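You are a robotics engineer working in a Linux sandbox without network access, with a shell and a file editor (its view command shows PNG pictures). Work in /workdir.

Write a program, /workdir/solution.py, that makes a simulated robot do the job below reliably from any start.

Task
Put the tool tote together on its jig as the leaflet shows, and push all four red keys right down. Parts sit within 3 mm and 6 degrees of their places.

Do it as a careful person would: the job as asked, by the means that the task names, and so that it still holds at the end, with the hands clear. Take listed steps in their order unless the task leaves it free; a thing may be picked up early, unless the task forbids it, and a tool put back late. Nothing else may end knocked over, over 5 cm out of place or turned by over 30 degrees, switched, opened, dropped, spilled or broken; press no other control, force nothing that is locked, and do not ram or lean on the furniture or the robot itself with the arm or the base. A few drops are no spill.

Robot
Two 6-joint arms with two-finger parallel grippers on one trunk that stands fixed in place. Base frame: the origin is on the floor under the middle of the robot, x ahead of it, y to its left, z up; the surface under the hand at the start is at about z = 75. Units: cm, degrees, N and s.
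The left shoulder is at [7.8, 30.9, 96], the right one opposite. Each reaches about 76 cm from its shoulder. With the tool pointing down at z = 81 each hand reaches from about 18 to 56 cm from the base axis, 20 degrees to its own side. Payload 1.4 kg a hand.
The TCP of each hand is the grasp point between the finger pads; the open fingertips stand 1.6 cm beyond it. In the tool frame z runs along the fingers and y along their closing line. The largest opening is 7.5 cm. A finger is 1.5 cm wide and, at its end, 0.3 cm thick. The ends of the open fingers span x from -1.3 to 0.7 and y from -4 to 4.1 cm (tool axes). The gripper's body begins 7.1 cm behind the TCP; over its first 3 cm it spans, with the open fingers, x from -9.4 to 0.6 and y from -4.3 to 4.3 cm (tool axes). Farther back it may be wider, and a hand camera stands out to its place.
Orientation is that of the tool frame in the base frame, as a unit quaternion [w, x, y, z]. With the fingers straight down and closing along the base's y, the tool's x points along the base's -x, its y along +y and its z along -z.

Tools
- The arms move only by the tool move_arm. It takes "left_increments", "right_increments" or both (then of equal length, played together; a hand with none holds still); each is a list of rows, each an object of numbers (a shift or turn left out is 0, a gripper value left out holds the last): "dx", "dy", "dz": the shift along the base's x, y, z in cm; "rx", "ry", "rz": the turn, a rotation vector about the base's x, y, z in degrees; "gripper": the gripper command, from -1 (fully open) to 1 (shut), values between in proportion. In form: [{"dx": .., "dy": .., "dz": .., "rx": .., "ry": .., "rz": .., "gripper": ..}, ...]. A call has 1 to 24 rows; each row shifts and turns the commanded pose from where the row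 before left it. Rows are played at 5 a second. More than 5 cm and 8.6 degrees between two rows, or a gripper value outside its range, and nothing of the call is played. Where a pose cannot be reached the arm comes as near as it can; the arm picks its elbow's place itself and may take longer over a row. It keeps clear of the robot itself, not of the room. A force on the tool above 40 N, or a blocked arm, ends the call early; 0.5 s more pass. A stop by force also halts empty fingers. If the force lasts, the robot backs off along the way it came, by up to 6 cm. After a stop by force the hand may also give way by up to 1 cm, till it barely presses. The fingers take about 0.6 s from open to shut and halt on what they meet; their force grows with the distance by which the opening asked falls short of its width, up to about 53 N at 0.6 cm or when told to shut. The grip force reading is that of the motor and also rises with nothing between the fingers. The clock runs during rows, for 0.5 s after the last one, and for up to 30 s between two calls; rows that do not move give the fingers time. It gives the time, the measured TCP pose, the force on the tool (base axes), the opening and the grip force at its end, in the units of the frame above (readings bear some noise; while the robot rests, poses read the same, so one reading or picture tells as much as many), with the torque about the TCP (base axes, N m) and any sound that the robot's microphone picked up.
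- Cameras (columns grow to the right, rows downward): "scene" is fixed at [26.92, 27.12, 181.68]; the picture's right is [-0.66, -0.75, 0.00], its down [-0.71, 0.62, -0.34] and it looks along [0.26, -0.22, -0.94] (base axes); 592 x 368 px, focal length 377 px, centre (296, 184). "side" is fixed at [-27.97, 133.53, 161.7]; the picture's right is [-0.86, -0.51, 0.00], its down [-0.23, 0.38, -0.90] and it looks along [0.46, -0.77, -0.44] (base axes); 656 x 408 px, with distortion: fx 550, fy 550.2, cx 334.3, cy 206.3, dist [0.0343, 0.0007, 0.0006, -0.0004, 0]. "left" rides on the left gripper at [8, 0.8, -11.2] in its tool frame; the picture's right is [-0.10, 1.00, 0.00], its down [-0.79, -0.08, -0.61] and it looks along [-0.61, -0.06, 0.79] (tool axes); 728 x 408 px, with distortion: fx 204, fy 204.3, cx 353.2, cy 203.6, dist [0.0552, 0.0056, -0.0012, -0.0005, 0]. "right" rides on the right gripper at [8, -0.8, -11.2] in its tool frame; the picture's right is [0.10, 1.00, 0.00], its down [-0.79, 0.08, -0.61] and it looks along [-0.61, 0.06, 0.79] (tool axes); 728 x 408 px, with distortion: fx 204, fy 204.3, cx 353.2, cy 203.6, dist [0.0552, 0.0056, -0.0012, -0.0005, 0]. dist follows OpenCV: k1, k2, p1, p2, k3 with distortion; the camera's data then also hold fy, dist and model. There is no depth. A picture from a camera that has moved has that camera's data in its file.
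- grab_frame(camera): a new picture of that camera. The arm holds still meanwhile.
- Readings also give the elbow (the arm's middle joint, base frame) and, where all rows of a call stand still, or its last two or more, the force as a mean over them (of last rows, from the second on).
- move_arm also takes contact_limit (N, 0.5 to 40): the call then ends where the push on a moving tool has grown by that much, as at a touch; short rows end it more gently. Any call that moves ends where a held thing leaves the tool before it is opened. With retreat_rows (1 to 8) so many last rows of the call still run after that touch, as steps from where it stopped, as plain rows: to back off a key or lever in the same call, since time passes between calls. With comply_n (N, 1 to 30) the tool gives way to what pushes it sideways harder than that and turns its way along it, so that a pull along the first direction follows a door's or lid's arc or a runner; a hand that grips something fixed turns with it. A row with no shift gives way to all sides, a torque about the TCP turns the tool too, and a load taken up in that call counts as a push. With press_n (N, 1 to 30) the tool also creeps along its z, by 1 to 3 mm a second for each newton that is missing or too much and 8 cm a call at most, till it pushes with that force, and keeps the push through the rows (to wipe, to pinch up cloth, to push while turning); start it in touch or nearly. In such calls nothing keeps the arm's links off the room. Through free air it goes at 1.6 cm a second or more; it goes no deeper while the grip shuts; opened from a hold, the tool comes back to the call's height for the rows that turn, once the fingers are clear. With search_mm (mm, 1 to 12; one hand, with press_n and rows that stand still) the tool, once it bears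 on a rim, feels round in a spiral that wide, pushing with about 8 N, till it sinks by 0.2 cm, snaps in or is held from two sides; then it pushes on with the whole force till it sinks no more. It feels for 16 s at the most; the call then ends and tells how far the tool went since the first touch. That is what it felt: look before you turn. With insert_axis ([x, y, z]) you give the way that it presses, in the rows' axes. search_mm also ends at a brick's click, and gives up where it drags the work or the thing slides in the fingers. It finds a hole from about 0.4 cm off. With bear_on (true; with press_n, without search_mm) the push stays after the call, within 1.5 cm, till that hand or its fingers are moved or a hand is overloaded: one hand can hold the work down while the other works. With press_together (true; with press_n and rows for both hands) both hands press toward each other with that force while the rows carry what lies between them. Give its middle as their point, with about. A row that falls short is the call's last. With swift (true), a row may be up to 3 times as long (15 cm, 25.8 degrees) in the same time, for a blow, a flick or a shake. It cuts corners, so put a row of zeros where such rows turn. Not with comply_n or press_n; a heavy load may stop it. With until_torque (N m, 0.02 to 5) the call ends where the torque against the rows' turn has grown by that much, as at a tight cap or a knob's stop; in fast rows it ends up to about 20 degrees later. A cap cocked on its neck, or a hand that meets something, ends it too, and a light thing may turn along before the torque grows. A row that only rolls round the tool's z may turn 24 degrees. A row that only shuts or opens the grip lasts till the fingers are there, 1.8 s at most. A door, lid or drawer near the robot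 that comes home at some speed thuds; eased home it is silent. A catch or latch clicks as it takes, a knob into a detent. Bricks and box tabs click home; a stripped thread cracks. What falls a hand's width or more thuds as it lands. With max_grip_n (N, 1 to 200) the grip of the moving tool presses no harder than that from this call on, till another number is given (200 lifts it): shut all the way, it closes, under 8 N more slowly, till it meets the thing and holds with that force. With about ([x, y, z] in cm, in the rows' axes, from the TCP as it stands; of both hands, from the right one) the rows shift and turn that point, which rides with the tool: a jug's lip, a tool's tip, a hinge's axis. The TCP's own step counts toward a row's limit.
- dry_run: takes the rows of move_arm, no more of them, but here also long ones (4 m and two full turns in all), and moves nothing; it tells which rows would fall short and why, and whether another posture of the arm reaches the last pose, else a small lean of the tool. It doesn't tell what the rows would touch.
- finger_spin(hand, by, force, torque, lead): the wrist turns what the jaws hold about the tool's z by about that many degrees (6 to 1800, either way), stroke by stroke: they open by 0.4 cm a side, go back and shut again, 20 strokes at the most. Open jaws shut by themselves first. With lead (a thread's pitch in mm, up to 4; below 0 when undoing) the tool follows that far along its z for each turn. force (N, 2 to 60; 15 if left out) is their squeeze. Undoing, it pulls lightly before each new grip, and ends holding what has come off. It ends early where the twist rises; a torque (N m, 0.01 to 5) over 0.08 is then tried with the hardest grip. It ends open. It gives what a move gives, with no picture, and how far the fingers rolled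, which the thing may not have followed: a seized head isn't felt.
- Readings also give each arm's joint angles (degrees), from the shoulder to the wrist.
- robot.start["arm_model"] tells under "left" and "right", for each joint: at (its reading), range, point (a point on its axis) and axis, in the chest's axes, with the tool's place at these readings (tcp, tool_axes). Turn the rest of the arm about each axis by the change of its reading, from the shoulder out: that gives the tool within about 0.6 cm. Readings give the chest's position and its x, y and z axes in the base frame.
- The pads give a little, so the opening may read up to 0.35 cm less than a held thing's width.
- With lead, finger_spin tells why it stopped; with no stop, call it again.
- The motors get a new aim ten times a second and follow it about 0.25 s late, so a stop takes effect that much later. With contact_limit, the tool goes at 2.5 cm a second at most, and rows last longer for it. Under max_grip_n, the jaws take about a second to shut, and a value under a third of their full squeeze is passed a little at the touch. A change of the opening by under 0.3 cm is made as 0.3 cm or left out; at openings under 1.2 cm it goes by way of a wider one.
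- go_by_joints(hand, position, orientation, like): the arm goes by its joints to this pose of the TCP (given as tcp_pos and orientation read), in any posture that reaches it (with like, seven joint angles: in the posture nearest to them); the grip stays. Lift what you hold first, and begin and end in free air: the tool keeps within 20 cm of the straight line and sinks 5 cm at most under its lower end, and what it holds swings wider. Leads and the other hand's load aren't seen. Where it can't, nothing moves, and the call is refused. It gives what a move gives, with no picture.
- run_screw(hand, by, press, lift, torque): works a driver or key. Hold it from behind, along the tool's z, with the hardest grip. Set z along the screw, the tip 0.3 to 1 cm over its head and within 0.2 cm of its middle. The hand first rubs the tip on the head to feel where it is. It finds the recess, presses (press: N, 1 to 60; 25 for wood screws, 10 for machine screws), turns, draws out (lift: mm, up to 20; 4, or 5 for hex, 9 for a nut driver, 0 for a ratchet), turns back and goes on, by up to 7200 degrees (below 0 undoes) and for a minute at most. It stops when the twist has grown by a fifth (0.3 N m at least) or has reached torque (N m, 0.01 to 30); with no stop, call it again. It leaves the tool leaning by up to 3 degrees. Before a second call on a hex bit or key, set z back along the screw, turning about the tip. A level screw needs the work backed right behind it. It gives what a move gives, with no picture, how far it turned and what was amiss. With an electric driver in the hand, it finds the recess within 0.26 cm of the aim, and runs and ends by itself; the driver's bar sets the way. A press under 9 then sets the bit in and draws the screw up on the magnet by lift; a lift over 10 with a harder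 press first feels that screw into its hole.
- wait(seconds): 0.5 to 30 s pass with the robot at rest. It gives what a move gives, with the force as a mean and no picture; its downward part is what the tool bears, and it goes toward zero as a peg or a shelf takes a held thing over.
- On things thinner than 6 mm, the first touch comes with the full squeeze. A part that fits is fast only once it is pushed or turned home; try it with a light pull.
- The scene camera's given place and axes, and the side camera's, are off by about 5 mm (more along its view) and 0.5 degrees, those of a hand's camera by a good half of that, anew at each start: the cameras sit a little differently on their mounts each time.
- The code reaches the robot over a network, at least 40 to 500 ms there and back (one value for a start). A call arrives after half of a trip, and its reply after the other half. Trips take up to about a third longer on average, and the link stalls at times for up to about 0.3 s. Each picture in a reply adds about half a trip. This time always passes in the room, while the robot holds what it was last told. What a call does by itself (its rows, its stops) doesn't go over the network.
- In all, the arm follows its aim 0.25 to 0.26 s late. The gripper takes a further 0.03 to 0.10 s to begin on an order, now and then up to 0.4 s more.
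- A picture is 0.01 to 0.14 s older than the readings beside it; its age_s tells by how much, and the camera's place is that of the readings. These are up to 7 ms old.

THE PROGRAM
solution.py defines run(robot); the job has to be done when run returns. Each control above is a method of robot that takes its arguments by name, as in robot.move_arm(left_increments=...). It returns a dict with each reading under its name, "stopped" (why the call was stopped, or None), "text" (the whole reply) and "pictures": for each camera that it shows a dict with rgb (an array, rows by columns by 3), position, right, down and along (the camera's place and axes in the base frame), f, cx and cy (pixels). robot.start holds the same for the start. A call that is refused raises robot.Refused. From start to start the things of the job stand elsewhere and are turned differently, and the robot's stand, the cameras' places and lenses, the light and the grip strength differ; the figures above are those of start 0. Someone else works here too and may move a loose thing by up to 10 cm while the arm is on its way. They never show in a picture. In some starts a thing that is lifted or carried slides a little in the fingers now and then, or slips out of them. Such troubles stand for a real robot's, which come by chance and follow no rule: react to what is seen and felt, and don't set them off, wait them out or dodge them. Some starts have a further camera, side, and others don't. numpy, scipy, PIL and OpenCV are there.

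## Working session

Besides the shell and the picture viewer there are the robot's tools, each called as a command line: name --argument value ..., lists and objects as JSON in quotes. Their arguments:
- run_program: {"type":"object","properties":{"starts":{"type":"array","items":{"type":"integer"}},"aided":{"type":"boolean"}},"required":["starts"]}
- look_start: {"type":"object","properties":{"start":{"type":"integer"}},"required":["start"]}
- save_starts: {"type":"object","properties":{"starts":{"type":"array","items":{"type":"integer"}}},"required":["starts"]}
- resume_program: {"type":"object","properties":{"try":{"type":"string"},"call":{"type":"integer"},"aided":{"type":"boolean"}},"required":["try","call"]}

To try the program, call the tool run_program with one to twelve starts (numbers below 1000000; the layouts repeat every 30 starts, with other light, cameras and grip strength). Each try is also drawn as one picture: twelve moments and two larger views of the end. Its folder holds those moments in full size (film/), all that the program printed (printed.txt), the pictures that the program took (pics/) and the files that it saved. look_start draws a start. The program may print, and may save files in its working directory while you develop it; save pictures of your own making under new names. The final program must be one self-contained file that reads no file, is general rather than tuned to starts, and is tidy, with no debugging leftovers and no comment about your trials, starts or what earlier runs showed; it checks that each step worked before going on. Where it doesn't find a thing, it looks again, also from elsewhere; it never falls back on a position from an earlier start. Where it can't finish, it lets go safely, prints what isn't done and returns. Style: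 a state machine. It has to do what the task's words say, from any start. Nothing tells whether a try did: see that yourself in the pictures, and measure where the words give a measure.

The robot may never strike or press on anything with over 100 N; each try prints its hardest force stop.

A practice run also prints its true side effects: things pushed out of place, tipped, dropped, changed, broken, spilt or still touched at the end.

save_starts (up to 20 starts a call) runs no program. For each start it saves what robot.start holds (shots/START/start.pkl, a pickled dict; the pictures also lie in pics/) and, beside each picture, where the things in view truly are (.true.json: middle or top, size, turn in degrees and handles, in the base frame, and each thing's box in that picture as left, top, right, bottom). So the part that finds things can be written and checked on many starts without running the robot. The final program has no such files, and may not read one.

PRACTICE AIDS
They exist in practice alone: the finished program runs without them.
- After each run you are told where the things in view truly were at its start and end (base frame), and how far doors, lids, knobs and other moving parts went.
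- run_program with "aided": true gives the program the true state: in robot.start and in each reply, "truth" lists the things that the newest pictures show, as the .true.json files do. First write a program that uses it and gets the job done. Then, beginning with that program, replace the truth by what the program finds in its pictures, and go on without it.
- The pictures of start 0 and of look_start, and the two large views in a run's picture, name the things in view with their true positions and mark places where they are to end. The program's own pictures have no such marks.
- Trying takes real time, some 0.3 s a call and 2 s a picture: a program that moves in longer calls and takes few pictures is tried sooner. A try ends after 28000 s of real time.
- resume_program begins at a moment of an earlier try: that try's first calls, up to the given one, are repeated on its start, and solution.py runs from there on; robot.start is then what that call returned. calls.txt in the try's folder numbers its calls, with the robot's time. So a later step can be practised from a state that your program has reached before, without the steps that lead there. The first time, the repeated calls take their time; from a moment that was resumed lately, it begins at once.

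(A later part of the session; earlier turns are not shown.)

```bash
cd /workdir && cat src/00* src/10* src/20* src/30* 2>/dev/null
```

```text
"""Puts the tool tote together on its jig, in the order of the leaflet.

The parts and the jig are modelled as solids. Every picture of a hand camera is matched against
these solids, which tells where the parts are and how far each arm is from its readings.
Lengths are in cm. Poses are 4 x 4 matrices in the jig's frame: the origin lies on the board under
the middle of the tote, x points away from the robot, y to its left and z up.
"""
import contextlib
import functools
import itertools
from typing import NamedTuple

import cv2
import numpy as np
from scipy.optimize import least_squares
from scipy.spatial import cKDTree
from scipy.spatial.transform import Rotation

DEG = np.pi / 180
X, Y, Z = np.eye(3)


# ---------------------------------------------------------------- rigid motions

def pose(turn=np.eye(3), place=(0, 0, 0)):
    place = np.asarray(place, float)
    out = np.zeros(np.broadcast_shapes(turn.shape[:-2], place.shape[:-1]) + (4, 4))
    out[..., :3, :3], out[..., :3, 3], out[..., 3, 3] = turn, place, 1
    return out


def shift(*place):
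    return pose(place=place if len(place) == 3 else place[0])


def spin(axis, angle):
    """Turn about the x, y or z axis by an angle, or by each of many angles."""
    i, j = {"x": (1, 2), "y": (2, 0), "z": (0, 1)}[axis]
    out = np.tile(np.eye(4), np.shape(angle) + (1, 1))
    out[..., i, i] = out[..., j, j] = np.cos(angle)
    out[..., j, i], out[..., i, j] = np.sin(angle), -np.sin(angle)
    return out


def inverse(frame):
    back = np.swapaxes(frame[..., :3, :3], -1, -2)
    return pose(back, -(back @ frame[..., :3, 3:])[..., 0])


def carry(frame, points):
    """Points given in a frame, or in each of many frames, as seen from outside it."""
    return points @ np.swapaxes(frame[..., :3, :3], -1, -2) + frame[..., None, :3, 3]


def twist(step):
    """The motion that shifts by step[:3] and turns by the rotation vector step[3:]."""
    step = np.asarray(step, float)
    return pose(Rotation.from_rotvec(step[..., 3:]).as_matrix(), step[..., :3])


def apart(frame, reference):
    """Shift and rotation vector, in the outer axes, that take the reference to the frame."""
    turn = Rotation.from_matrix(frame[:3, :3] @ reference[:3, :3].T)
    return np.r_[frame[:3, 3] - reference[:3, 3], turn.as_rotvec()]


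def between(start, end, shares):
    step = np.outer(shares, apart(end, start))
    return pose(twist(step)[:, :3, :3] @ start[:3, :3], start[:3, 3] + step[:, :3])


def adjoint(frame):
    """Turns a small motion in the frame's own axes into one about the outer origin."""
    turn = frame[:3, :3]
    return np.block([[turn, np.cross(frame[:3, 3], turn.T).T], [np.zeros((3, 3)), turn]])


def spread(shifts, turns):
    """Six standard deviations from shifts in cm and turns in degrees."""
    return np.r_[np.ones(3) * shifts, np.ones(3) * turns * DEG]


def tool_at(place, heading, lean, roll=0):
    """A tool that points down and leans its tips toward the heading; the camera trails."""
    return (shift(place) @ spin("z", heading * DEG) @ spin("y", (180 - lean) * DEG)
            @ spin("z", roll * DEG))


# ---------------------------------------------------------------- solids

MIRROR_ONE = ((1, 1), (-1, 1))
MIRROR_BOTH = ((1, 1), (-1, 1), (1, -1), (-1, -1))


def box(x0, x1, y0, y1, z0, z1):
    """A convex solid, as rows of outward normal and distance."""
    limits = np.sort([[x0, x1], [y0, y1], [z0, z1]])
    return np.vstack([np.c_[-np.eye(3), -limits[:, 0]], np.c_[np.eye(3), limits[:, 1]]])


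def bevel(solid, plane, start, end, mirrors=((1, 1),)):
    """Cuts off what lies beyond a line drawn in the plane of two axes."""
    axes = ["xyz".index(axis) for axis in plane]
    middle = corners(solid).mean(0)[axes]
    for mirror in mirrors:
        a, b = np.multiply(start, mirror), np.multiply(end, mirror)
        normal = np.array([b[1] - a[1], a[0] - b[0]]) / np.linalg.norm(b - a)
        normal *= np.sign(normal @ (a - middle))
        face = np.zeros(4)
        face[axes], face[3] = normal, normal @ a
        solid = np.vstack([solid, face])
    return solid


def corners(solid):
    triples = solid[np.array(list(itertools.combinations(range(len(solid)), 3)))]
    triples = triples[np.abs(np.linalg.det(triples[..., :3])) > 1e-6]
    points = np.linalg.solve(triples[..., :3], triples[..., 3:])[..., 0]
    return np.unique(points[(points @ solid[:, :3].T <= solid[:, 3] + 1e-7).all(1)].round(8), axis=0)


def has_volume(solid):
    points = corners(solid)
    return len(points) > 3 and (solid[:, 3] - solid[:, :3] @ points.mean(0)).min() > 1e-3


def carve(solid, holes):
    """The convex pieces that remain of a solid once the holes are taken out of it."""
    pieces = [solid]
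    for hole in holes:
        hit = [piece for piece in pieces if has_volume(np.vstack([piece, hole]))]
        pieces = [piece for piece in pieces if not any(piece is other for other in hit)]
        for piece, k in itertools.product(hit, range(len(hole))):
            rest = np.unique(np.vstack([piece, hole[:k], -hole[k]]), axis=0)
            if has_volume(rest):
                touching = np.abs(corners(rest) @ rest[:, :3].T - rest[:, 3]) < 1e-6
                pieces.append(rest[touching.sum(0) >= 3])
    return pieces


class Shape:
    """A union of convex pieces, with points along its real edges."""

    def __init__(self, pieces, material, pitch=0.25):
        self.material = material
        most = max(map(len, pieces))
        self.faces = np.array([np.resize(piece, (most, 4)) for piece in pieces])
        self.corners = [corners(piece) for piece in pieces]
        self.low, self.high = np.vstack(self.corners).min(0), np.vstack(self.corners).max(0)
        self.points, self.tangents, self.lengths = self.trace_edges(pieces, pitch)
        feet = self.points - (self.points * self.tangents).sum(1, keepdims=True) * self.tangents
        self.lines = np.unique(np.c_[feet, np.abs(self.tangents)].round(3) + 0.0, axis=0, return_inverse=True)[1]
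        cells = np.floor(self.points / 0.8)
        self.outline = self.points[np.unique(cells, axis=0, return_index=True)[1]]

    def trace_edges(self, pieces, pitch):
        rows = []
        for piece, points in zip(pieces, self.corners):
            on_face = np.abs(points @ piece[:, :3].T - piece[:, 3]) < 1e-6
            for i, j in itertools.combinations(range(len(piece)), 2):
                ends = points[on_face[:, i] & on_face[:, j]]
                length = np.linalg.norm(ends[-1] - ends[0]) if len(ends) == 2 else 0
                if length > 0.1:
                    count = max(1, round(length / pitch))
                    tangent = (ends[1] - ends[0]) / length
                    rows += [np.r_[ends[0] + (k + 0.5) * length / count * tangent, tangent,
                                   piece[i, :3], length / count] for k in range(count)]
        points, tangents, normals, lengths = np.split(np.array(rows), [3, 6, 9], axis=1)
        angles = (np.arange(72)[:, None, None] + 0.5) * 5 * DEG
        rings = points + 0.01 * (normals * np.cos(angles) + np.cross(tangents, normals) * np.sin(angles))
        filled = (self.distance(rings.reshape(-1, 3)) < 0).reshape(72, -1).sum(0)
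        real = (np.abs(filled - 36) > 1) & (filled < 70)
        for i, j in sorted(cKDTree(points).query_pairs(0.6 * pitch)):
            in_line = np.linalg.norm(np.cross(points[i] - points[j], tangents[i])) < 1e-4
            if real[i] and in_line and abs(tangents[i] @ tangents[j]) > 0.999:
                real[j] = False
        return points[real], tangents[real], lengths[real, 0]

    def distance(self, points):
        """Below zero inside; outside it never overstates the gap."""
        return np.min([(points @ faces[:, :3].T - faces[:, 3]).max(1) for faces in self.faces], axis=0)

    def cast(self, origins, rays):
        """How far along each ray the shape is met, and the normal of the face there."""
        reach, normals = np.full(len(rays), np.inf), np.zeros((len(rays), 3))
        origins = np.broadcast_to(origins, rays.shape)
        with np.errstate(divide="ignore", invalid="ignore"):
            a, b = (self.low - origins) / rays, (self.high - origins) / rays
            k = np.flatnonzero(np.maximum(np.minimum(a, b).max(1), 0) <= np.maximum(a, b).min(1))
            if not len(k):
                return reach, normals
            flat, size = self.faces.reshape(-1, 4), (len(k), *self.faces.shape[:2])
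            rate = (rays[k] @ flat[:, :3].T).reshape(size)
            meet = (flat[:, 3] - origins[k] @ flat[:, :3].T).reshape(size) / rate
        entries = np.where(rate < 0, meet, -np.inf)
        entry, leave = entries.max(2), np.where(rate >= 0, meet, np.inf).min(2)
        entry[~((entry <= leave) & (entry > 0))] = np.inf
        each, piece = np.arange(len(k)), entry.argmin(1)
        reach[k] = entry[each, piece]
        normals[k] = self.faces[piece, entries[each, piece].argmax(1), :3]
        return reach, normals


# ---------------------------------------------------------------- the kit, the jig and the hand

TABLE_HEIGHT = 75.0
BOARD_THICKNESS = 1.1
FLOOR = 3.8
END_Y, SIDE_X, DIVIDER_Y, KEY_Y, HANDLE_Z = 10.7, 5.0, 3.5, 12.1, 12.2
KEY_NECK = 0.2
BOARD_MIDDLE, BOARD_REACH = np.array([-2.5, 0]), np.array([17.5, 46])
RACK, POCKETS = (-10.0, 26.5), (-7.2, -2.4, 2.4, 7.2)


def bottom_shape():
    tenons = bevel(box(-2, 2, -15, 15, 2.4, FLOOR), "xy", (1.78, 15), (2, 14.7), MIRROR_BOTH)
    tenons = bevel(tenons, "yz", (15, 3.6), (14.7, FLOOR), MIRROR_ONE)
    tenons = bevel(tenons, "yz", (15, 2.6), (14.7, 2.4), MIRROR_ONE)
    holes = [box(-0.53, 0.53, 11.3 * s, 12.9 * s, 0, 9) for s in (1, -1)]
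    cleats = [box(-4.7, 4.7, 6.15 * s, 7.2 * s, 1.5, 2.4) for s in (1, -1)]
    return Shape(carve(tenons, [box(-9, 9, -10, 10, 0, 9)] + holes)
                 + [box(-5.5, 5.5, -10, 10, 2.4, FLOOR)] + cleats, "pine")


def end_shape():
    """Stands on its origin, with its grooves toward -y."""
    panel = bevel(box(-6.6, 6.6, -0.7, 0.7, 0, 14.6), "xz", (2.6, 14.6), (6.6, 9), MIRROR_ONE)
    grooves = [box(4.46 * s, 5.54 * s, -2, -0.2, 3.75, 20) for s in (1, -1)]
    holes = [box(-3.6, 3.6, -2, 2, -1, 1), box(-2.05, 2.05, -2, 2, 2.35, 3.85),
             box(-1.15, 1.15, -2, 2, 11.35, 13.05)]
    return Shape(carve(panel, grooves + holes), "cherry")


def side_shape():
    """Stands on its origin, with its grooves toward -y."""
    plank = bevel(box(-10.45, 10.45, -0.5, 0.5, 0, 5), "xz", (10.25, 0), (10.45, 0.3), MIRROR_ONE)
    return Shape(carve(plank, [box(3.06 * s, 3.94 * s, -2, -0.1, -1, 9) for s in (1, -1)]), "pine")


def divider_shape():
    plate = bevel(box(-4.85, 4.85, -0.4, 0.4, 0, 4.8), "xz", (4.65, 0), (4.85, 0.3), MIRROR_ONE)
    return Shape([bevel(plate, "xz", (4.7, 4.8), (4.85, 4.55), MIRROR_ONE)], "beech")


def handle_shape():
    bar = bevel(box(-15, 15, -1.1, 1.1, -0.8, 0.8), "xy", (15, 0.85), (14.55, 1.1), MIRROR_BOTH)
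    bar = bevel(bar, "xz", (15, 0.57), (14.55, 0.8), MIRROR_BOTH)
    return Shape(carve(bar, [box(11.3 * s, 12.9 * s, -0.53, 0.53, -2, 2) for s in (1, -1)]), "walnut")


def key_shape():
    """The head is up and broad along x."""
    shank = box(-0.5, 0.5, -0.69, 0.69, -2.6, KEY_NECK)
    shank = bevel(shank, "xz", (0.2, -2.6), (0.5, -1.4), MIRROR_ONE)
    shank = bevel(shank, "yz", (0.38, -2.6), (0.69, -1.4), MIRROR_ONE)
    head = bevel(box(-1.1, 1.1, -0.7, 0.7, KEY_NECK, 2.6), "yz", (0.44, 2.6), (0.7, 2.34), MIRROR_ONE)
    return Shape([shank, bevel(head, "xz", (0.84, 2.6), (1.1, 2.34), MIRROR_ONE)], "red", pitch=0.15)


def holder_shape(inner, outer, slot, width, height):
    return Shape([box(inner * a, outer * a, slot * b, width * b, 0, height) for a, b in MIRROR_BOTH],
                 "pine")


def jig_shapes():
    """Name, shape and place of everything that is fixed to the board."""
    fences = [box(5.6 * s, 6.6 * s, -4, 4, 0, 3.3) for s in (1, -1)]
    pockets = [box(-0.58, 0.58, y - 0.78, y + 0.78, -1, 9) for y in POCKETS]
    for_end = holder_shape(4.2, 6.2, 0.75, 1.25, 1.4)
    for_side = holder_shape(7.0, 8.2, 0.55, 1.05, 1.0)
    for_divider = holder_shape(2.9, 4.1, 0.45, 0.95, 1.0)
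    return [("board", Shape([box(-20, 15, -46, 46, -BOARD_THICKNESS, 0)], "blue", 0.6), (0, 0)),
            ("label", Shape([box(11, 14.1, -10, 10, 0, 0.02)], "white"), (0, 0)),
            ("block", Shape([box(-5.5, 5.5, -6, 6, 0, 2.4)] + fences, "beech"), (0, 0)),
            ("rack", Shape(carve(box(-1.3, 1.3, -9, 9, 0, 3), pockets), "pine"), RACK),
            ("holder", for_end, (5, 22.2)), ("holder", for_end, (5, -22.2)),
            ("holder", for_side, (0, -30)), ("holder", for_side, (0, -36)),
            ("holder", for_divider, (5, 29)), ("holder", for_divider, (5, 34.5))]


def finger_shape():
    """The finger on the tool's +y side, with its pad at y = 0."""
    tip = bevel(box(-2.72, 0.75, 0, 0.62, -1.48, 1.38), "xz", (-0.8, 1.38), (-2.72, -1.48))
    root = bevel(box(-6, 0.75, 0, 2.65, -6.3, -1.48), "xz", (-2.72, -1.48), (-3.74, -3))
    return Shape([bevel(tip, "yz", (0.24, 1.38), (0.62, -1.48)), bevel(root, "yz", (0.62, -1.48), (1.68, -4))], "black")


def carriage_shape():
    """The broad root of that finger."""
    return Shape([box(-9.4, 0.8, 0, 2.75, -6.8, -5.1)], "black", 2.0)


def palm_shape():
    return Shape([box(-9.4, 0.7, -4.4, 4.4, -14, -6.7)], "black", 2.0)


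def wrist_shape():
    """The gripper's motor, and the camera with its strut."""
    return Shape([box(-8, -0.8, -3.6, 3.6, -23, -14), box(1, 10.2, -2.4, 2.4, -14.6, -10.2)], "black", 4.0)


def limb_shape():
    return Shape([box(-4.5, 4.5, -4.5, 4.5, -4, 29)], "black", 8.0)


@functools.lru_cache(maxsize=32)
def hand_points(opening):
    """Points on the fingers, the palm, the motor and the camera, in the tool's frame."""
    points = []
    for z, far, thickness in ((1.6, -0.4, 0.3), (1.1, -0.75, 0.4), (0.6, -1.1, 0.55), (0, -1.5, 0.7),
                              (-0.8, -2.1, 0.9), (-1.6, -2.8, 1.1), (-2.4, -3.5, 1.35),
                              (-3.2, -4.2, 1.65), (-4, -5.1, 2), (-4.6, -6, 2.3), (-5.1, -7.2, 2.5),
                              (-5.5, -9.4, 2.5), (-6.2, -9.4, 2.5), (-7, -9.4, 2.5)):
        across = np.array([opening / 2, opening / 2 + thickness])
        points += itertools.product(np.linspace(far, 0.8, int(0.8 - far) + 2), np.r_[across, -across], [z])
    for x, y, z in itertools.product(np.linspace(-9.4, 0.6, 9), np.linspace(-4.3, 4.3, 9), (-6.2, -7.6, -9)):
        if z > -7 or abs(y) > 4.2 or abs(x + 4.4) > 4.9:
            points.append((x, y, z))
    for angle, z in itertools.product(np.arange(12) * 30 * DEG, np.arange(-10, -20, -1.5)):
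        points.append((2.9 * np.cos(angle) - 4.4, 2.9 * np.sin(angle), z))
    strut = np.linspace((-1.5, 0, -13), (8.5, 0, -12.2), 9)
    camera = np.array(list(itertools.product((-1.4, 0, 1.4), (-2.1, -0.7, 0.7, 2.1), (-2.8, -1.4, 0))))
    return np.vstack([points, strut + Y, strut - Y, carry(shift(8, 0, -11.2) @ spin("y", -37.6 * DEG), camera)])


# ---------------------------------------------------------------- pictures

# Log red over green, log green over blue, and log brightness of each material.
TONES = dict(blue=(-0.10, 0.0, -0.35), pine=(0.10, 0.27, 0.1), cherry=(0.40, 0.37, -0.35),
             red=(0.62, 0.28, -0.45), walnut=(0.20, 0.20, -0.6), white=(0.02, 0.08, 0.5),
             beech=(0.19, 0.36, -0.15), black=(0.0, 0.04, -1.0))
# Range of hue in degrees, and range of saturation.
COLOURS = dict(red=(8, 34, 0.36, 2), cherry=(35, 54, 0.39, 0.9), walnut=(33, 57, 0.12, 0.39),
               pine=(57, 90, 0.15, 0.38), beech=(54, 72, 0.33, 0.7))
TO_TONE = np.array([[1, 0, 1 / 3], [-1, 1, 1 / 3], [0, -1, 1 / 3]], np.float32)
TONE_WEIGHTS = np.array([2.0, 2.0, 1.0])


def sample(image, pixels):
    flat = pixels.reshape(-1, 2).astype(np.float32)
    grid = np.resize(flat, (len(flat) // 1024 + 1, 1024, 2))
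    values = cv2.remap(image, grid[..., 0], grid[..., 1], cv2.INTER_LINEAR, borderMode=cv2.BORDER_REPLICATE)
    return values.reshape(-1, *image.shape[2:])[:len(flat)].reshape(pixels.shape[:-1] + image.shape[2:])


def cast(solids, origin, rays):
    """Distance to the first of the (shape, pose) solids on each ray, its index and its normal."""
    reach, which, normals = np.full(len(rays), np.inf), np.full(len(rays), -1), np.zeros((len(rays), 3))
    for i, (shape, frame) in enumerate(solids):
        turn = frame[:3, :3]
        met, faces = shape.cast((origin - frame[:3, 3]) @ turn, rays @ turn)
        nearer = met < reach
        reach[nearer], which[nearer], normals[nearer] = met[nearer], i, faces[nearer] @ turn.T
    return reach, which, normals


class Lens:
    """How a camera at a pose maps points to pixels."""

    def __init__(self, picture):
        self.size = np.array(picture["rgb"].shape[1::-1])
        self.focal = np.array([picture["f"], picture.get("fy", picture["f"])])
        self.centre = np.array([picture["cx"], picture["cy"]]) - 0.5
        self.distortion = picture.get("dist", (0, 0, 0, 0, 0))
        axes = np.array([picture["right"], picture["down"], picture["along"]]).T
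        self.pose = pose(Rotation.from_matrix(axes).as_matrix(), picture["position"])

    def distort(self, flat):
        k1, k2, p1, p2, k3 = self.distortion
        a, b = flat[..., 0], flat[..., 1]
        r = a * a + b * b
        gain = 1 + r * (k1 + r * (k2 + r * k3))
        return np.stack([a * gain + 2 * p1 * a * b + p2 * (r + 2 * a * a),
                         b * gain + 2 * p2 * a * b + p1 * (r + 2 * b * b)], -1)

    def project(self, points, camera=None):
        """Pixels of points; what lies behind the camera falls far outside the picture."""
        local = carry(inverse(self.pose if camera is None else camera), points)
        flat = np.where(local[..., 2:] > 0.5, local[..., :2] / np.maximum(local[..., 2:], 0.5), 9)
        return self.distort(np.clip(flat, -9, 9)) * self.focal + self.centre

    def rays(self, pixels):
        wanted = (pixels - self.centre) / self.focal
        flat = wanted.copy()
        for _ in range(12):
            flat += 0.7 * (wanted - self.distort(flat))
        rays = np.c_[flat, np.ones(len(flat))] @ self.pose[:3, :3].T
        return rays / np.linalg.norm(rays, axis=1, keepdims=True)

    def contains(self, pixels, margin=2):
        return ((pixels > margin) & (pixels < self.size - 1 - margin)).all(-1)

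    def grid(self, stride):
        return np.stack(np.meshgrid(*[np.arange(0.0, n, stride) for n in self.size]), -1)


class View(Lens):
    """One picture, and how well the model agrees with it: as a whole, and for each body."""

    def __init__(self, picture):
        super().__init__(picture)
        self.smooth = cv2.GaussianBlur(picture["rgb"].astype(np.float32) + 12, (0, 0), 0.6)
        self.tone = np.log(self.smooth) @ TO_TONE
        self.glare = (picture["rgb"] > 248).sum(2).astype(np.float32)
        self.tint, self.fit, self.shares = np.zeros(2), 0.0, {}

    def looks_like(self, material):
        """Where the picture has a material's colour; glare takes the red out of it first."""
        first, second = (self.tone[..., k] - self.tint[k] for k in (0, 1))
        first = np.where((self.glare > 0) & (first > 0.21), np.maximum(first, TONES[material][0]), first)
        hue, saturation = np.arctan2(second, first) / DEG, np.hypot(first, second)
        hue_from, hue_to, palest, deepest = COLOURS[material]
        return (hue > hue_from) & (hue < hue_to) & (saturation > palest) & (saturation < deepest)

    def gradient(self, points, normals):
        """Pixels that each point's image moves along its normal per cm that the point moves."""
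        moved = self.project(points + 0.01 * np.eye(3)[:, None]) - self.project(points)
        return 100 * (moved * normals).sum(2).T

    def edges(self, solids, wanted):
        """Visible edge points, about 3 pixels apart: solid, index, place, pixel and normal."""
        found = []
        for i in wanted:
            shape, frame = solids[i]
            points = carry(frame, shape.points)
            pixels = self.project(points)
            along = 100 * (self.project(carry(frame, shape.points + 0.01 * shape.tangents)) - pixels)
            scale = np.linalg.norm(along, axis=1)
            share = np.minimum(scale * shape.lengths / 3, 1) * self.contains(pixels)
            k = np.flatnonzero(np.diff(np.floor(np.cumsum(share)), prepend=0) > 0)
            found.append((np.full(len(k), i), k, points[k], pixels[k], along[k, ::-1] * (-1, 1) / scale[k, None]))
        found = [np.concatenate(column) for column in zip(*found)]
        sight = found[2] - self.pose[:3, 3]
        far = np.linalg.norm(sight, axis=1)
        clear = cast(solids, self.pose[:3, 3], sight / far[:, None])[0] > far - 0.03
        return [column[clear] for column in found]

    def expected_step(self, solids, pixels, normals):
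        """The model's change of tone across each edge; whether it knows both sides, and
        1 or -1 where the edge leads off or onto the black hand."""
        both = np.vstack([pixels - 1.2 * normals, pixels + 1.2 * normals])
        _, which, faces = cast(solids, self.pose[:3, 3], self.rays(both))
        tones = np.array([TONES[shape.material] for shape, _ in solids])[which]
        black = ((which >= 0) & (tones[:, 2] == TONES["black"][2])).reshape(2, -1)
        tones[:, 2] += 0.45 * (faces[:, 2] - 1)
        tones, known = tones.reshape(2, -1, 3), (which >= 0).reshape(2, -1).all(0)
        return (tones[1] - tones[0]) * TONE_WEIGHTS, known, black[0] * 1 - black[1]

    def find_edges(self, solids, pixels, normals, reach, blind):
        """Offsets and strengths of the three likeliest real edges along each normal."""
        per_pixel = 1 if reach > 6 else 2
        offsets = np.arange(-(reach + 1) * per_pixel, (reach + 1) * per_pixel + 1) / per_pixel
        line = pixels[:, None] + offsets[:, None] * normals[:, None]
        aside = 1.5 * normals[:, None, ::-1] * (1, -1)
        profile = sum(sample(self.smooth, line + k * aside) for k in (-1, 0, 1)) / 3
        inner, span = slice(per_pixel, -per_pixel), 2 * per_pixel
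        level = cv2.GaussianBlur(profile, (0, 1), 3 * per_pixel)[:, inner]
        step = (profile[:, span:] - profile[:, :-span]) / level @ TO_TONE * TONE_WEIGHTS
        expected, known, lighter = self.expected_step(solids, pixels, normals)
        hue = np.linalg.norm(expected[:, :2], axis=1)
        agreeing = np.maximum(np.einsum("nsk,nk->ns", step[..., :2], expected[:, :2] / (hue[:, None] + 1e-6)), 0)
        coloured = np.minimum(np.hypot(agreeing, step[..., 2]), 2.5 * agreeing)
        shaded = np.where(np.abs(expected[:, 2:]) > 0.25, step[..., 2] * np.sign(expected[:, 2:]), np.abs(step[..., 2]))
        shaded = np.maximum(shaded - 0.5 * np.linalg.norm(step[..., :2], axis=2), 0)
        score = np.where(known[:, None], np.where(hue[:, None] > 0.15, coloured, shaded), np.linalg.norm(step, axis=2))
        score = np.where(lighter[:, None], np.maximum(step[..., 2] * lighter[:, None], 0), score)
        score *= (sample(blind, line[:, inner]) < 0.01) | (sample(blind, pixels) > 1.5)[:, None]
        a, b, c = score[:, :-2], score[:, 1:-1], score[:, 2:]
        peak = (b > a) & (b >= c) & (b > 0.05) & (a > 0) & (c > 0)
        places = offsets[inner][1:-1] + peak * 0.5 * (a - c) / np.minimum(a - 2 * b + c, -1e-9) / per_pixel
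        best = np.argsort(-b * peak, axis=1)[:, :3]
        plain = (~known | (hue > 0.15) | (np.abs(expected[:, 2]) > 0.25)) & (sample(self.glare, line).min(1) < 2)
        return np.take_along_axis(places, best, 1), np.take_along_axis(b * peak, best, 1), plain

    def blind_spot(self, solids):
        """2 where the given solids cover the picture, 1 in a rim around that, else 0."""
        cover = np.zeros(self.size[::-1], np.uint8)
        for shape, frame in solids:
            for points in shape.corners:
                pairs = (points[:, None] + points).reshape(-1, 3) / 2
                pixels = self.project(carry(frame, pairs))
                pixels = pixels[(np.abs(pixels) < 2000).all(1)]
                if len(pixels) > 2:
                    cv2.fillConvexPoly(cover, cv2.convexHull(pixels.round().astype(np.int32)), 1)
        kernel = np.ones((5, 5), np.uint8)
        return (cv2.dilate(cover, kernel) + cv2.erode(cover, kernel)).astype(np.float32)
```

```bash
cd /workdir && cat src/40* src/45*
```

```text
# ---------------------------------------------------------------- one arm

OPEN = 7.5
JOINT_AXES = "zyyyxz"
FRICTION_LAG = np.array([0.12, 0.22, 0.22, 0.2, 0.2, 0.2]) * DEG
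STIFFNESS = np.array([80, 80, 80, 10, 10, 10]) * 100.0
LIMIT_MARGIN = 4 * DEG
LEAST_BEND = 15 * DEG
EASY_MARGIN = np.array([4, 4, 17, 6, 4, 4]) * DEG


class Setback(Exception):
    """A step did not go as planned."""


def eased(count):
    shares = np.arange(1, count + 1) / count
    return shares * shares * (3 - 2 * shares)


def rows_for(frames, pace):
    """Rows needed for a path, at about so many cm (and twice as many degrees) a row."""
    steps = np.array([apart(b, a) for a, b in zip(frames, frames[1:])])
    effort = np.maximum(np.linalg.norm(steps[:, :3], axis=1), np.linalg.norm(steps[:, 3:], axis=1) / DEG / 2)
    return int(effort.max() * len(steps) / pace) + 1


class Arm:
    """Kinematics, the errors of the readings as far as they are known, and motion."""

    # Base, fingers and camera mount; then per joint its offset, sag, play and passing error.
    DOUBT = np.r_[spread((1.5, 1.5, 0.8), 1.2), spread(0.3, 1.5), spread(0.3, 0.35),
                  np.repeat((1.0, 0.6, 0.08, 0.1), 6) * DEG]

    def __init__(self, robot, name, base, first):
        self.robot, self.name, self.base = robot, name, base
        self.block = np.arange(first, first + len(self.DOUBT))
        self.sign = 1 if name == "left" else -1
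        self.held, self.width = None, 0.0
        self.fingers, self.errors = np.eye(4), np.zeros((4, 6))
        self.side, self.bias = np.zeros(6), np.zeros(6)
        self.travelled, self.tint = 0.0, np.zeros(2)
        self.measure_links(robot.start)
        self.take(robot.start)
        self.aim = self.angles.copy()
        self.lens = Lens(robot.start["pictures"][name])
        self.mount = inverse(self.reading) @ self.lens.pose

    def read_pose(self, reply):
        turn = Rotation.from_quat(reply[self.name + "_orientation"], scalar_first=True)
        return pose(turn.as_matrix(), reply[self.name + "_tcp_pos"])

    def measure_links(self, start):
        model, used = start["arm_model"][self.name], [0, 1, 3, 4, 5, 6]
        points = np.array(model["point"])[used] + start["chest position"]
        axes, tool = np.array(model["axis"])[used], self.read_pose(start)
        along = np.linalg.lstsq(np.c_[axes[4], -axes[5]], points[5] - points[4], rcond=None)[0]
        wrist = points[5] + along[1] * axes[5]
        self.wrist = carry(inverse(tool), wrist[None])[0]
        lengths = np.linalg.norm(np.diff([*points[1:4], wrist], axis=0), axis=1)
        self.links = np.array([points[0], (np.hypot(*(points[1] - points[0])[:2]), 0, (points[1] - points[0])[2]),
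                               *np.outer(lengths, Z), (0, 0, 0)])
        angles = self.solve(tool)
        senses = np.sign((self.joint_lines(angles)[1] * axes).sum(1))
        room = (np.array(model["range"])[used] - np.array(model["at"])[used, None]) * DEG
        self.lowest, self.highest = np.sort(angles[:, None] + senses[:, None] * room).T
        self.lowest, self.highest = self.lowest + LIMIT_MARGIN, self.highest - LIMIT_MARGIN
        self.lowest[2] = LEAST_BEND

    def chain(self, angles):
        frames = [np.eye(4)]
        for k, (link, axis) in enumerate(zip(self.links, JOINT_AXES)):
            frames.append(frames[-1] @ shift(link) @ spin(axis, angles[..., k]))
        return np.stack(frames[1:], -3)

    def flange(self, angles):
        return self.chain(angles)[..., 5, :, :] @ shift(-self.wrist)

    def joint_lines(self, angles):
        frames = self.chain(angles)
        axes = [frames[..., k, :3, "xyz".index(axis)] for k, axis in enumerate(JOINT_AXES)]
        return frames[..., :3, 3], np.stack(axes, -2)

    def solve(self, tool):
        """Joint angles for tool poses in the base frame; out of reach the elbow is straight."""
        turn = tool[..., :3, :3]
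        wrist = tool[..., :3, 3] + turn @ self.wrist - self.links[0]
        upper, fore, hand = self.links[2:5, 2]
        swing = np.arctan2(wrist[..., 1], wrist[..., 0])
        turn = spin("z", -swing)[..., :3, :3] @ turn
        pitch = np.pi - np.arctan2(turn[..., 0, 2], -turn[..., 2, 2])
        rest = spin("y", -pitch)[..., :3, :3] @ turn
        out = np.hypot(wrist[..., 0], wrist[..., 1]) - hand * np.sin(pitch) - self.links[1, 0]
        up = wrist[..., 2] - hand * np.cos(pitch) - self.links[1, 2]
        bend = np.arccos(np.clip((out ** 2 + up ** 2 - upper ** 2 - fore ** 2) / (2 * upper * fore), -1, 1))
        lift = np.arctan2(out, up) - np.arctan2(fore * np.sin(bend), upper + fore * np.cos(bend))
        return np.stack([swing, lift, bend, pitch - lift - bend, np.arctan2(-rest[..., 1, 2], rest[..., 2, 2]),
                         np.arctan2(-rest[..., 0, 1], rest[..., 0, 0])], -1)

    def error_terms(self, angles, side):
        """What each kind of joint error is multiplied by in this posture."""
        points, axes = self.joint_lines(angles)
        masses = np.concatenate([points[..., 2:5, :], carry(self.flange(angles), np.array([[-3, 0, -9]]))], -2)
        weights = np.array([1.0, 0.9, 0.5, 0.8]) * (np.arange(6)[:, None] < np.array([2, 3, 4, 6]))
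        levers = (weights[..., None] * (masses[..., None, :, :] - points[..., None, :])).sum(-2)
        load = (np.cross(Z, levers) * axes).sum(-1) / (1, 50, 50, 10, 10, 10)
        return np.stack(np.broadcast_arrays(1.0, load, -side, 1.0), -2)

    def error(self, angles, side):
        return (self.error_terms(angles, side) * self.errors).sum(-2)

    def place(self, angles):
        """Where the fingers truly are at these readings."""
        return self.base @ self.flange(angles + self.error(angles, self.side)) @ self.fingers

    def angles_for(self, tool):
        true = self.solve(inverse(self.base) @ tool @ inverse(self.fingers))
        return true - self.error(true - self.error(true, self.side), self.side)

    def room(self, angles):
        """How far the tightest joint stays inside its limits, in degrees."""
        return np.minimum(angles - self.lowest, self.highest - angles).min(-1) / DEG

    def eased_in(self, angles, ends):
        """Postures kept well inside the limits, where the arm is steadier, unless the given ends lie farther out."""
        return np.clip(angles, np.minimum(self.lowest + EASY_MARGIN, ends.min(0)), np.maximum(self.highest - EASY_MARGIN, ends.max(0)))

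    def refresh(self):
        self.pose = self.place(self.angles)

    @property
    def camera(self):
        return self.pose @ self.mount

    def link(self, size, camera=False):
        """How the fingers, or the camera, move with each of the unknowns."""
        points, axes = self.joint_lines(self.angles + self.error(self.angles, self.side))
        joints = adjoint(self.base) @ np.c_[np.cross(points, axes), axes].T
        out = np.zeros((6, size))
        out[:, self.block] = np.hstack([np.eye(6), adjoint(self.pose), adjoint(self.camera) * camera,
                                        *(joints * term for term in self.error_terms(self.angles, self.side))])
        return out

    def correct(self, step):
        step = step[self.block].reshape(-1, 6)
        self.base = twist(step[0]) @ self.base
        self.fingers, self.mount = self.fingers @ twist(step[1]), self.mount @ twist(step[2])
        self.errors = self.errors + step[3:]
        self.refresh()

    def take(self, reply):
        self.reading = self.read_pose(reply)
        self.angles = self.solve(self.reading)
        self.opening = reply[self.name + "_width"]
        self.force = np.array(reply[self.name + "_force"])
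        self.refresh()

    def play(self, rows):
        """Returns why not all the rows were played, if so."""
        for first in range(0, len(rows), 24):
            reply = self.robot.move_arm(**{self.name + "_increments": rows[first:first + 24]})
            self.take(reply)
            if reply["stopped"] or "out of reach" in reply["text"]:
                self.aim = self.angles.copy()
                return reply["stopped"] or "out of reach"
        return None

    def give(self, angles, force, spot):
        """How far the soft joints give when the hand exerts a force at a spot in the tool's frame."""
        points, axes = self.joint_lines(angles)
        levers = carry(self.flange(angles), np.array([spot])) - points
        return np.cross(axes, levers) @ (force @ self.base[:3, :3]) / STIFFNESS

    def rows(self, aims, most=(4.8, 8.4)):
        """The rows that take the command through joint angles, none longer than so many cm and degrees."""
        frames, rows = self.flange(np.vstack([self.aim, aims])), []
        for start, end in zip(frames, frames[1:]):
            step = apart(end, start) / spread(1, 1)
            count = int((np.linalg.norm(step.reshape(2, 3), axis=1) / most).max()) + 1
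            rows += [dict(zip(("dx", "dy", "dz", "rx", "ry", "rz"), (step / count).tolist())) for _ in range(count)]
        return rows

    def follow(self, path, touching=False, opening=None, lead=0.0):
        """Runs through joint angles, one a row, making up for the friction and play of the joints."""
        sides, side = [], self.side
        for step in np.diff([self.angles, *path], axis=0):
            side = np.clip(side + step / (0.12 * DEG), -1, 1)
            sides.append(side)
        if self.held:
            middle = carry(self.held.local, self.held.shape.outline).mean(0)
            lead = lead + self.give(path, KINDS[self.held.name].weight * Z, middle)
        aims = path + lead + self.bias + FRICTION_LAG * sides + self.errors[2] * (sides - self.side)
        rows = self.rows(aims)
        if opening is not None:
            rows[0]["gripper"] = 1 - 2 * opening / OPEN
        self.travelled += np.abs(aims[-1] - self.aim).max()
        self.aim, self.side = aims[-1], side
        reason = self.play(rows)
        if reason and (self.held or "left the tool" not in reason):
            raise Setback(f"the {self.name} arm was stopped: {reason}")
        if reason:
            self.follow(path[np.abs(path - self.angles).sum(1).argmin():], touching, opening)
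        elif not touching and np.linalg.norm(self.miss(self.place(path[-1]))[:3]) > 2:
            self.ease_off()
            raise Setback(f"something holds the {self.name} arm back")
        elif not touching:
            lag = (aims - lead)[-1] - self.angles - FRICTION_LAG * self.side
            self.bias = np.clip(self.bias + 0.6 * np.clip(lag - self.bias, -DEG, DEG), -2 * DEG, 2 * DEG)

    def ease_off(self):
        """Takes the command back to where the arm is, so that it presses on nothing."""
        rows = self.rows([self.angles + self.bias])
        self.aim = self.angles + self.bias
        self.play(rows)

    def sweep(self, path, pace=2.6, opening=None):
        """Runs smoothly along evenly spaced joint angles."""
        steps = eased(rows_for(self.flange(path), pace)) * (len(path) - 1)
        self.follow(np.transpose([np.interp(steps, range(len(path)), joint) for joint in path.T]), opening=opening)

    def slide(self, goal, pace=1.2, touching=False):
        """Moves the fingers along a straight line."""
        count = rows_for([self.pose, goal], pace)
        path = self.angles_for(between(self.pose, goal, eased(count)))
        if self.room(path[-1]) < -3:
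            raise Setback(f"the {self.name} arm cannot reach that far")
        self.follow(path, touching)

    def miss(self, goal, spot=(0, 0, 0)):
        """How far a spot in the tool's frame is from where the goal would put it, and the turn left."""
        return apart(goal @ shift(spot), self.pose @ shift(spot))

    def settle(self, goal, shifts, turns=0.6, spot=(0, 0, 0), tries=5):
        """Corrects the pose until it is within the tolerances; returns whether it is."""
        for _ in range(tries):
            if (np.abs(self.miss(goal, spot)) < spread(shifts, turns)).all():
                return True
            self.slide(goal)
        return (np.abs(self.miss(goal, spot)) < spread(shifts, turns)).all()

    def parked(self):
        return np.array([45 * self.sign, 0, 78, 92, 0, 25 * self.sign]) * DEG

    def grip(self, opening):
        self.play([{"gripper": 1 - 2 * opening / OPEN}])


# ---------------------------------------------------------------- what the leaflet asks for

CONTACT = shift(0.15, 0, 1.0)
SAME, HALF_TURN, QUARTER_TURN = np.eye(4), spin("z", np.pi), spin("z", np.pi / 2)
OVERTURN = spin("x", np.pi)


def centre_of(part):
    return part.pose @ shift((part.shape.low + part.shape.high) / 2)


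def hold_at(spot, heading, lean, roll=0):
    """The tool whose pads meet at a spot."""
    return tool_at(spot, heading, lean, roll) @ inverse(CONTACT)


def lying(height, axis="x", angle=0):
    return shift(0, 0, height) @ spin(axis, angle * DEG)


def holds_from_above(rest, spots, headings, leans=(0, 15, 30), skews=((0, 0),)):
    """Holds on a part that lies on the board, with the fingertips just clear of the board.

    A skew turns the fingers off the part's axes: about the vertical, and to the side."""
    return tuple(inverse(rest) @ shift(*spot, 0.2 + 0.6 * (np.cos(lean * DEG) + abs(np.sin(lean * DEG))) + 0.022 * abs(tilt))
                 @ spin("z", (heading + turn) * DEG) @ spin("x", tilt * DEG) @ hold_at((0, 0, 0), 0, lean)
                 for turn, tilt in skews for spot in spots for lean in leans for heading in headings)


def gripped_axis(hold):
    return np.abs(hold[:3, 1]).argmax()


def squared(hold):
    """The hold once the pads have centred and squared the part between them."""
    pads, axis = hold @ CONTACT, gripped_axis(hold)
    turn = Rotation.align_vectors(np.eye(3)[axis] * np.sign(pads[axis, 1]), pads[:3, 1])[0].as_matrix()
    return pose(turn @ pads[:3, :3], pads[:3, 3] * (np.arange(3) != axis)) @ inverse(CONTACT)


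class Kind(NamedTuple):
    """Weight, the turns that leave such a part the same, the ways in which it can lie on the board
    with the likeliest first, and holds that serve to move it about."""
    weight: float
    turns: tuple
    rests: tuple
    lifts: tuple = ()


KEY_FLAT, KEY_ON_EDGE = lying(0.7, "x", 90), lying(1.1, "y", 90)
ANY_LEAN, TURNED = (0, 15, 30, 45, -12), ((0, 0), (20, 0), (-20, 0))
SKEWED = TURNED + tuple(itertools.product((0, 20, -20), (14, -14)))
KINDS = dict(
    end=Kind(1.2, (SAME,), (lying(0.7, "x", 90), lying(0.7, "x", -90), SAME)),
    side=Kind(0.5, (SAME,), (lying(0.5, "x", 90), lying(0.5, "x", -90), SAME)),
    divider=Kind(0.2, (SAME, HALF_TURN), (lying(0.4, "x", 90), SAME)),
    handle=Kind(0.6, (SAME, HALF_TURN, OVERTURN, OVERTURN @ HALF_TURN), (lying(0.8), lying(1.1, "x", 90)),
                holds_from_above(lying(0.8), [(0, 0), (-4, 0), (-8, 0)], (0, 180))
                + holds_from_above(lying(0.4, "x", 90), [(0, 0), (-4, 0)], (0, 180))),
    key=Kind(0.05, (SAME, HALF_TURN), (KEY_FLAT, KEY_ON_EDGE),
             holds_from_above(KEY_FLAT, [(0, -1.3)], (90, -90), ANY_LEAN)
             + holds_from_above(lying(0.4, "y", 90), [(1.3, 0)], (0, 180), ANY_LEAN)
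             + holds_from_above(KEY_FLAT, [(0, 0)], (0, 180), ANY_LEAN, TURNED)
             + holds_from_above(KEY_ON_EDGE, [(0, 0)], (90, -90), ANY_LEAN)
             + holds_from_above(KEY_FLAT, [(0, -2.1), (0, 1.2)], (90, -90), ANY_LEAN, SKEWED)))

HANDLE_END_HOLDS = [inverse(QUARTER_TURN) @ hold_at((0, 13.8, 0.1), -90, lean) for lean in (35, 28, 42, 20, 13)]


class Fit(NamedTuple):
    """How far short of its place a part is once its hosts guide it, how far it can then be off its line,
    and how loosely it sits in the end."""
    entry: float
    play: float
    slack: np.ndarray


FITS = dict(end=Fit(4.2, 0.7, spread((0.05, 0.15, 0.01), (0.4, 0.1, 1.0))),
            key=Fit(1.8, 0.6, spread((0.04, 0.08, 0.3), (1.5, 0.5, 1.0))),
            side=Fit(7.3, 0.38, spread((0.06, 0.1, 0.12), (0.5, 0.8, 0.3))),
            divider=Fit(4.2, 0.45, spread((0.08, 0.08, 0.12), (0.8, 0.5, 0.8))),
            handle=Fit(24.5, 1.0, spread((0.06, 0.2, 0.04), (0.2, 1.0, 0.3))))


class Slot:
    """The place of one part in the tote: which hand fits it, by what way and with which holds,
    and the spots of the parts already there that take it."""

    def __init__(self, label, kind, sign, goal, way, tools, hosts):
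        self.label, self.kind, self.sign, self.nominal, self.hosts = label, kind, sign, goal, hosts
        self.offsets = np.array(way, float)
        self.holds = [inverse(goal) @ tool for tool in tools]
        self.part, self.setbacks, self.relays = None, 0, 0

    @property
    def goal(self):
        """Where the part belongs, given where its hosts truly are."""
        spots = np.array([spot for _, spot in self.hosts], float)
        moves = np.array([carry(host.part.pose @ inverse(host.nominal), spot[None])[0] - spot
                          for (host, _), spot in zip(self.hosts, spots)])
        span = spots[-1] - spots[0]
        turn = np.cross(span, moves[-1] - moves[0]) / (span @ span + 1e-9)
        step = np.r_[moves.mean(0) * (1, 1, self.kind in ("key", "handle")), turn * (self.kind == "handle", 0, 1)]
        return shift(spots.mean(0)) @ twist(step) @ shift(-spots.mean(0)) @ self.nominal

    @property
    def way(self):
        return shift(self.offsets) @ self.goal

    @property
    def inward(self):
        return -np.sign(self.offsets[-2]) * np.eye(3)[np.abs(self.offsets[-2]).argmax()]

    def short_by(self, part):
        """How far a part still has to slide in."""
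        return (self.goal - part.pose)[:3, 3] @ self.inward

    def astray(self, part):
        """Above 1 if a part is farther off the line into its place than it could be in there."""
        offset = apart(self.goal, part.pose)
        return max(np.abs(offset[:3] * (self.inward == 0)).max() / FITS[self.kind].play, np.linalg.norm(offset[3:]) / (12 * DEG))

    def is_near(self, part):
        return self.astray(part) < 4 and -1 < self.short_by(part) < FITS[self.kind].entry + 5

    def has_taken(self, part):
        return self.astray(part) < 1 and -1 < self.short_by(part) < FITS[self.kind].entry + 0.25

    def is_met(self):
        """Whether the part sits in its place."""
        offset = apart(self.goal @ inverse(self.part.pose) @ centre_of(self.part), centre_of(self.part))
        return offset[:3] @ self.inward < 0.22 and np.linalg.norm(offset[:3]) < 0.6 and np.linalg.norm(offset[3:]) < 6 * DEG


def leaflet():
    """The slots in the order of the leaflet; sign is 1 for the left hand and -1 for the right."""
    names = {1: "left", -1: "right"}
    bottom = Slot("bottom", "bottom", 1, SAME, [], [], [])

    def end(s):
        return Slot(f"{names[s]} end", "end", s, shift(0, s * END_Y, 0) @ (SAME if s > 0 else HALF_TURN),
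                    [(0, 5.6 * s, 2.4), (0, 5.4 * s, 0), (0, 0, 0)],
                    [hold_at((-0.8, s * END_Y, 9), 0, lean) for lean in (35, 45, 25)], [(bottom, (0, 14 * s, 3))])

    def key(s, host, level):
        return Slot(f"{names[s]} key of the {host.label}", "key", s, shift(0, s * KEY_Y, level - KEY_NECK),
                    [(0, 0.4 * s, 4.2), (0, 0, 0)],
                    [hold_at((0, s * (KEY_Y + 0.3), level + 1.3), -90 * s, lean, 180) for lean in (45, 40, 50)],
                    [(host, (0, s * KEY_Y, level))])

    def side(name, s, y, leans):
        return Slot(f"{name} side", "side", -1, shift(s * SIDE_X, 0, FLOOR) @ spin("z", -s * np.pi / 2),
                    [(0, 0, 9.2), (0, 0, 4.6), (0, 0, 0)], [hold_at((s * SIDE_X, y, FLOOR + 3.7), 90, lean) for lean in leans],
                    [(host, (s * SIDE_X, 10.5 * host.sign, 10)) for host in ends])

    def divider(s):
        return Slot(f"{names[s]} divider", "divider", 1, shift(0, s * DIVIDER_Y, FLOOR), [(0, 0, 6), (0, 0, 0)],
                    [hold_at((x, s * DIVIDER_Y, FLOOR + z), 0, lean)
                     for x, z, lean in ((0, 3.6, 40), (0, 3.6, 48), (-1.2, 3.9, 55), (-2, 4.0, 55))],
                    [(host, (0.98 * host.nominal[0, 3], s * DIVIDER_Y, 8.8)) for host in sides])

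    ends = [end(1), end(-1)]
    sides = [side("far", 1, 0, (60, 58)), side("near", -1, -1, (32, 40, 50))]
    handle = Slot("handle", "handle", 1, shift(0, 0, HANDLE_Z) @ QUARTER_TURN, [(0, 28.6, 0), (0, 12, 0)],
                  [hold_at((0, 1.2, HANDLE_Z + 0.2), -90, lean) for lean in (30, 22, 38)],
                  [(host, (0, END_Y * host.sign, HANDLE_Z)) for host in ends])
    return [bottom, *ends, key(1, bottom, FLOOR), key(-1, bottom, FLOOR), *sides, divider(-1), divider(1),
            handle, key(1, handle, HANDLE_Z + 0.8), key(-1, handle, HANDLE_Z + 0.8)]
```

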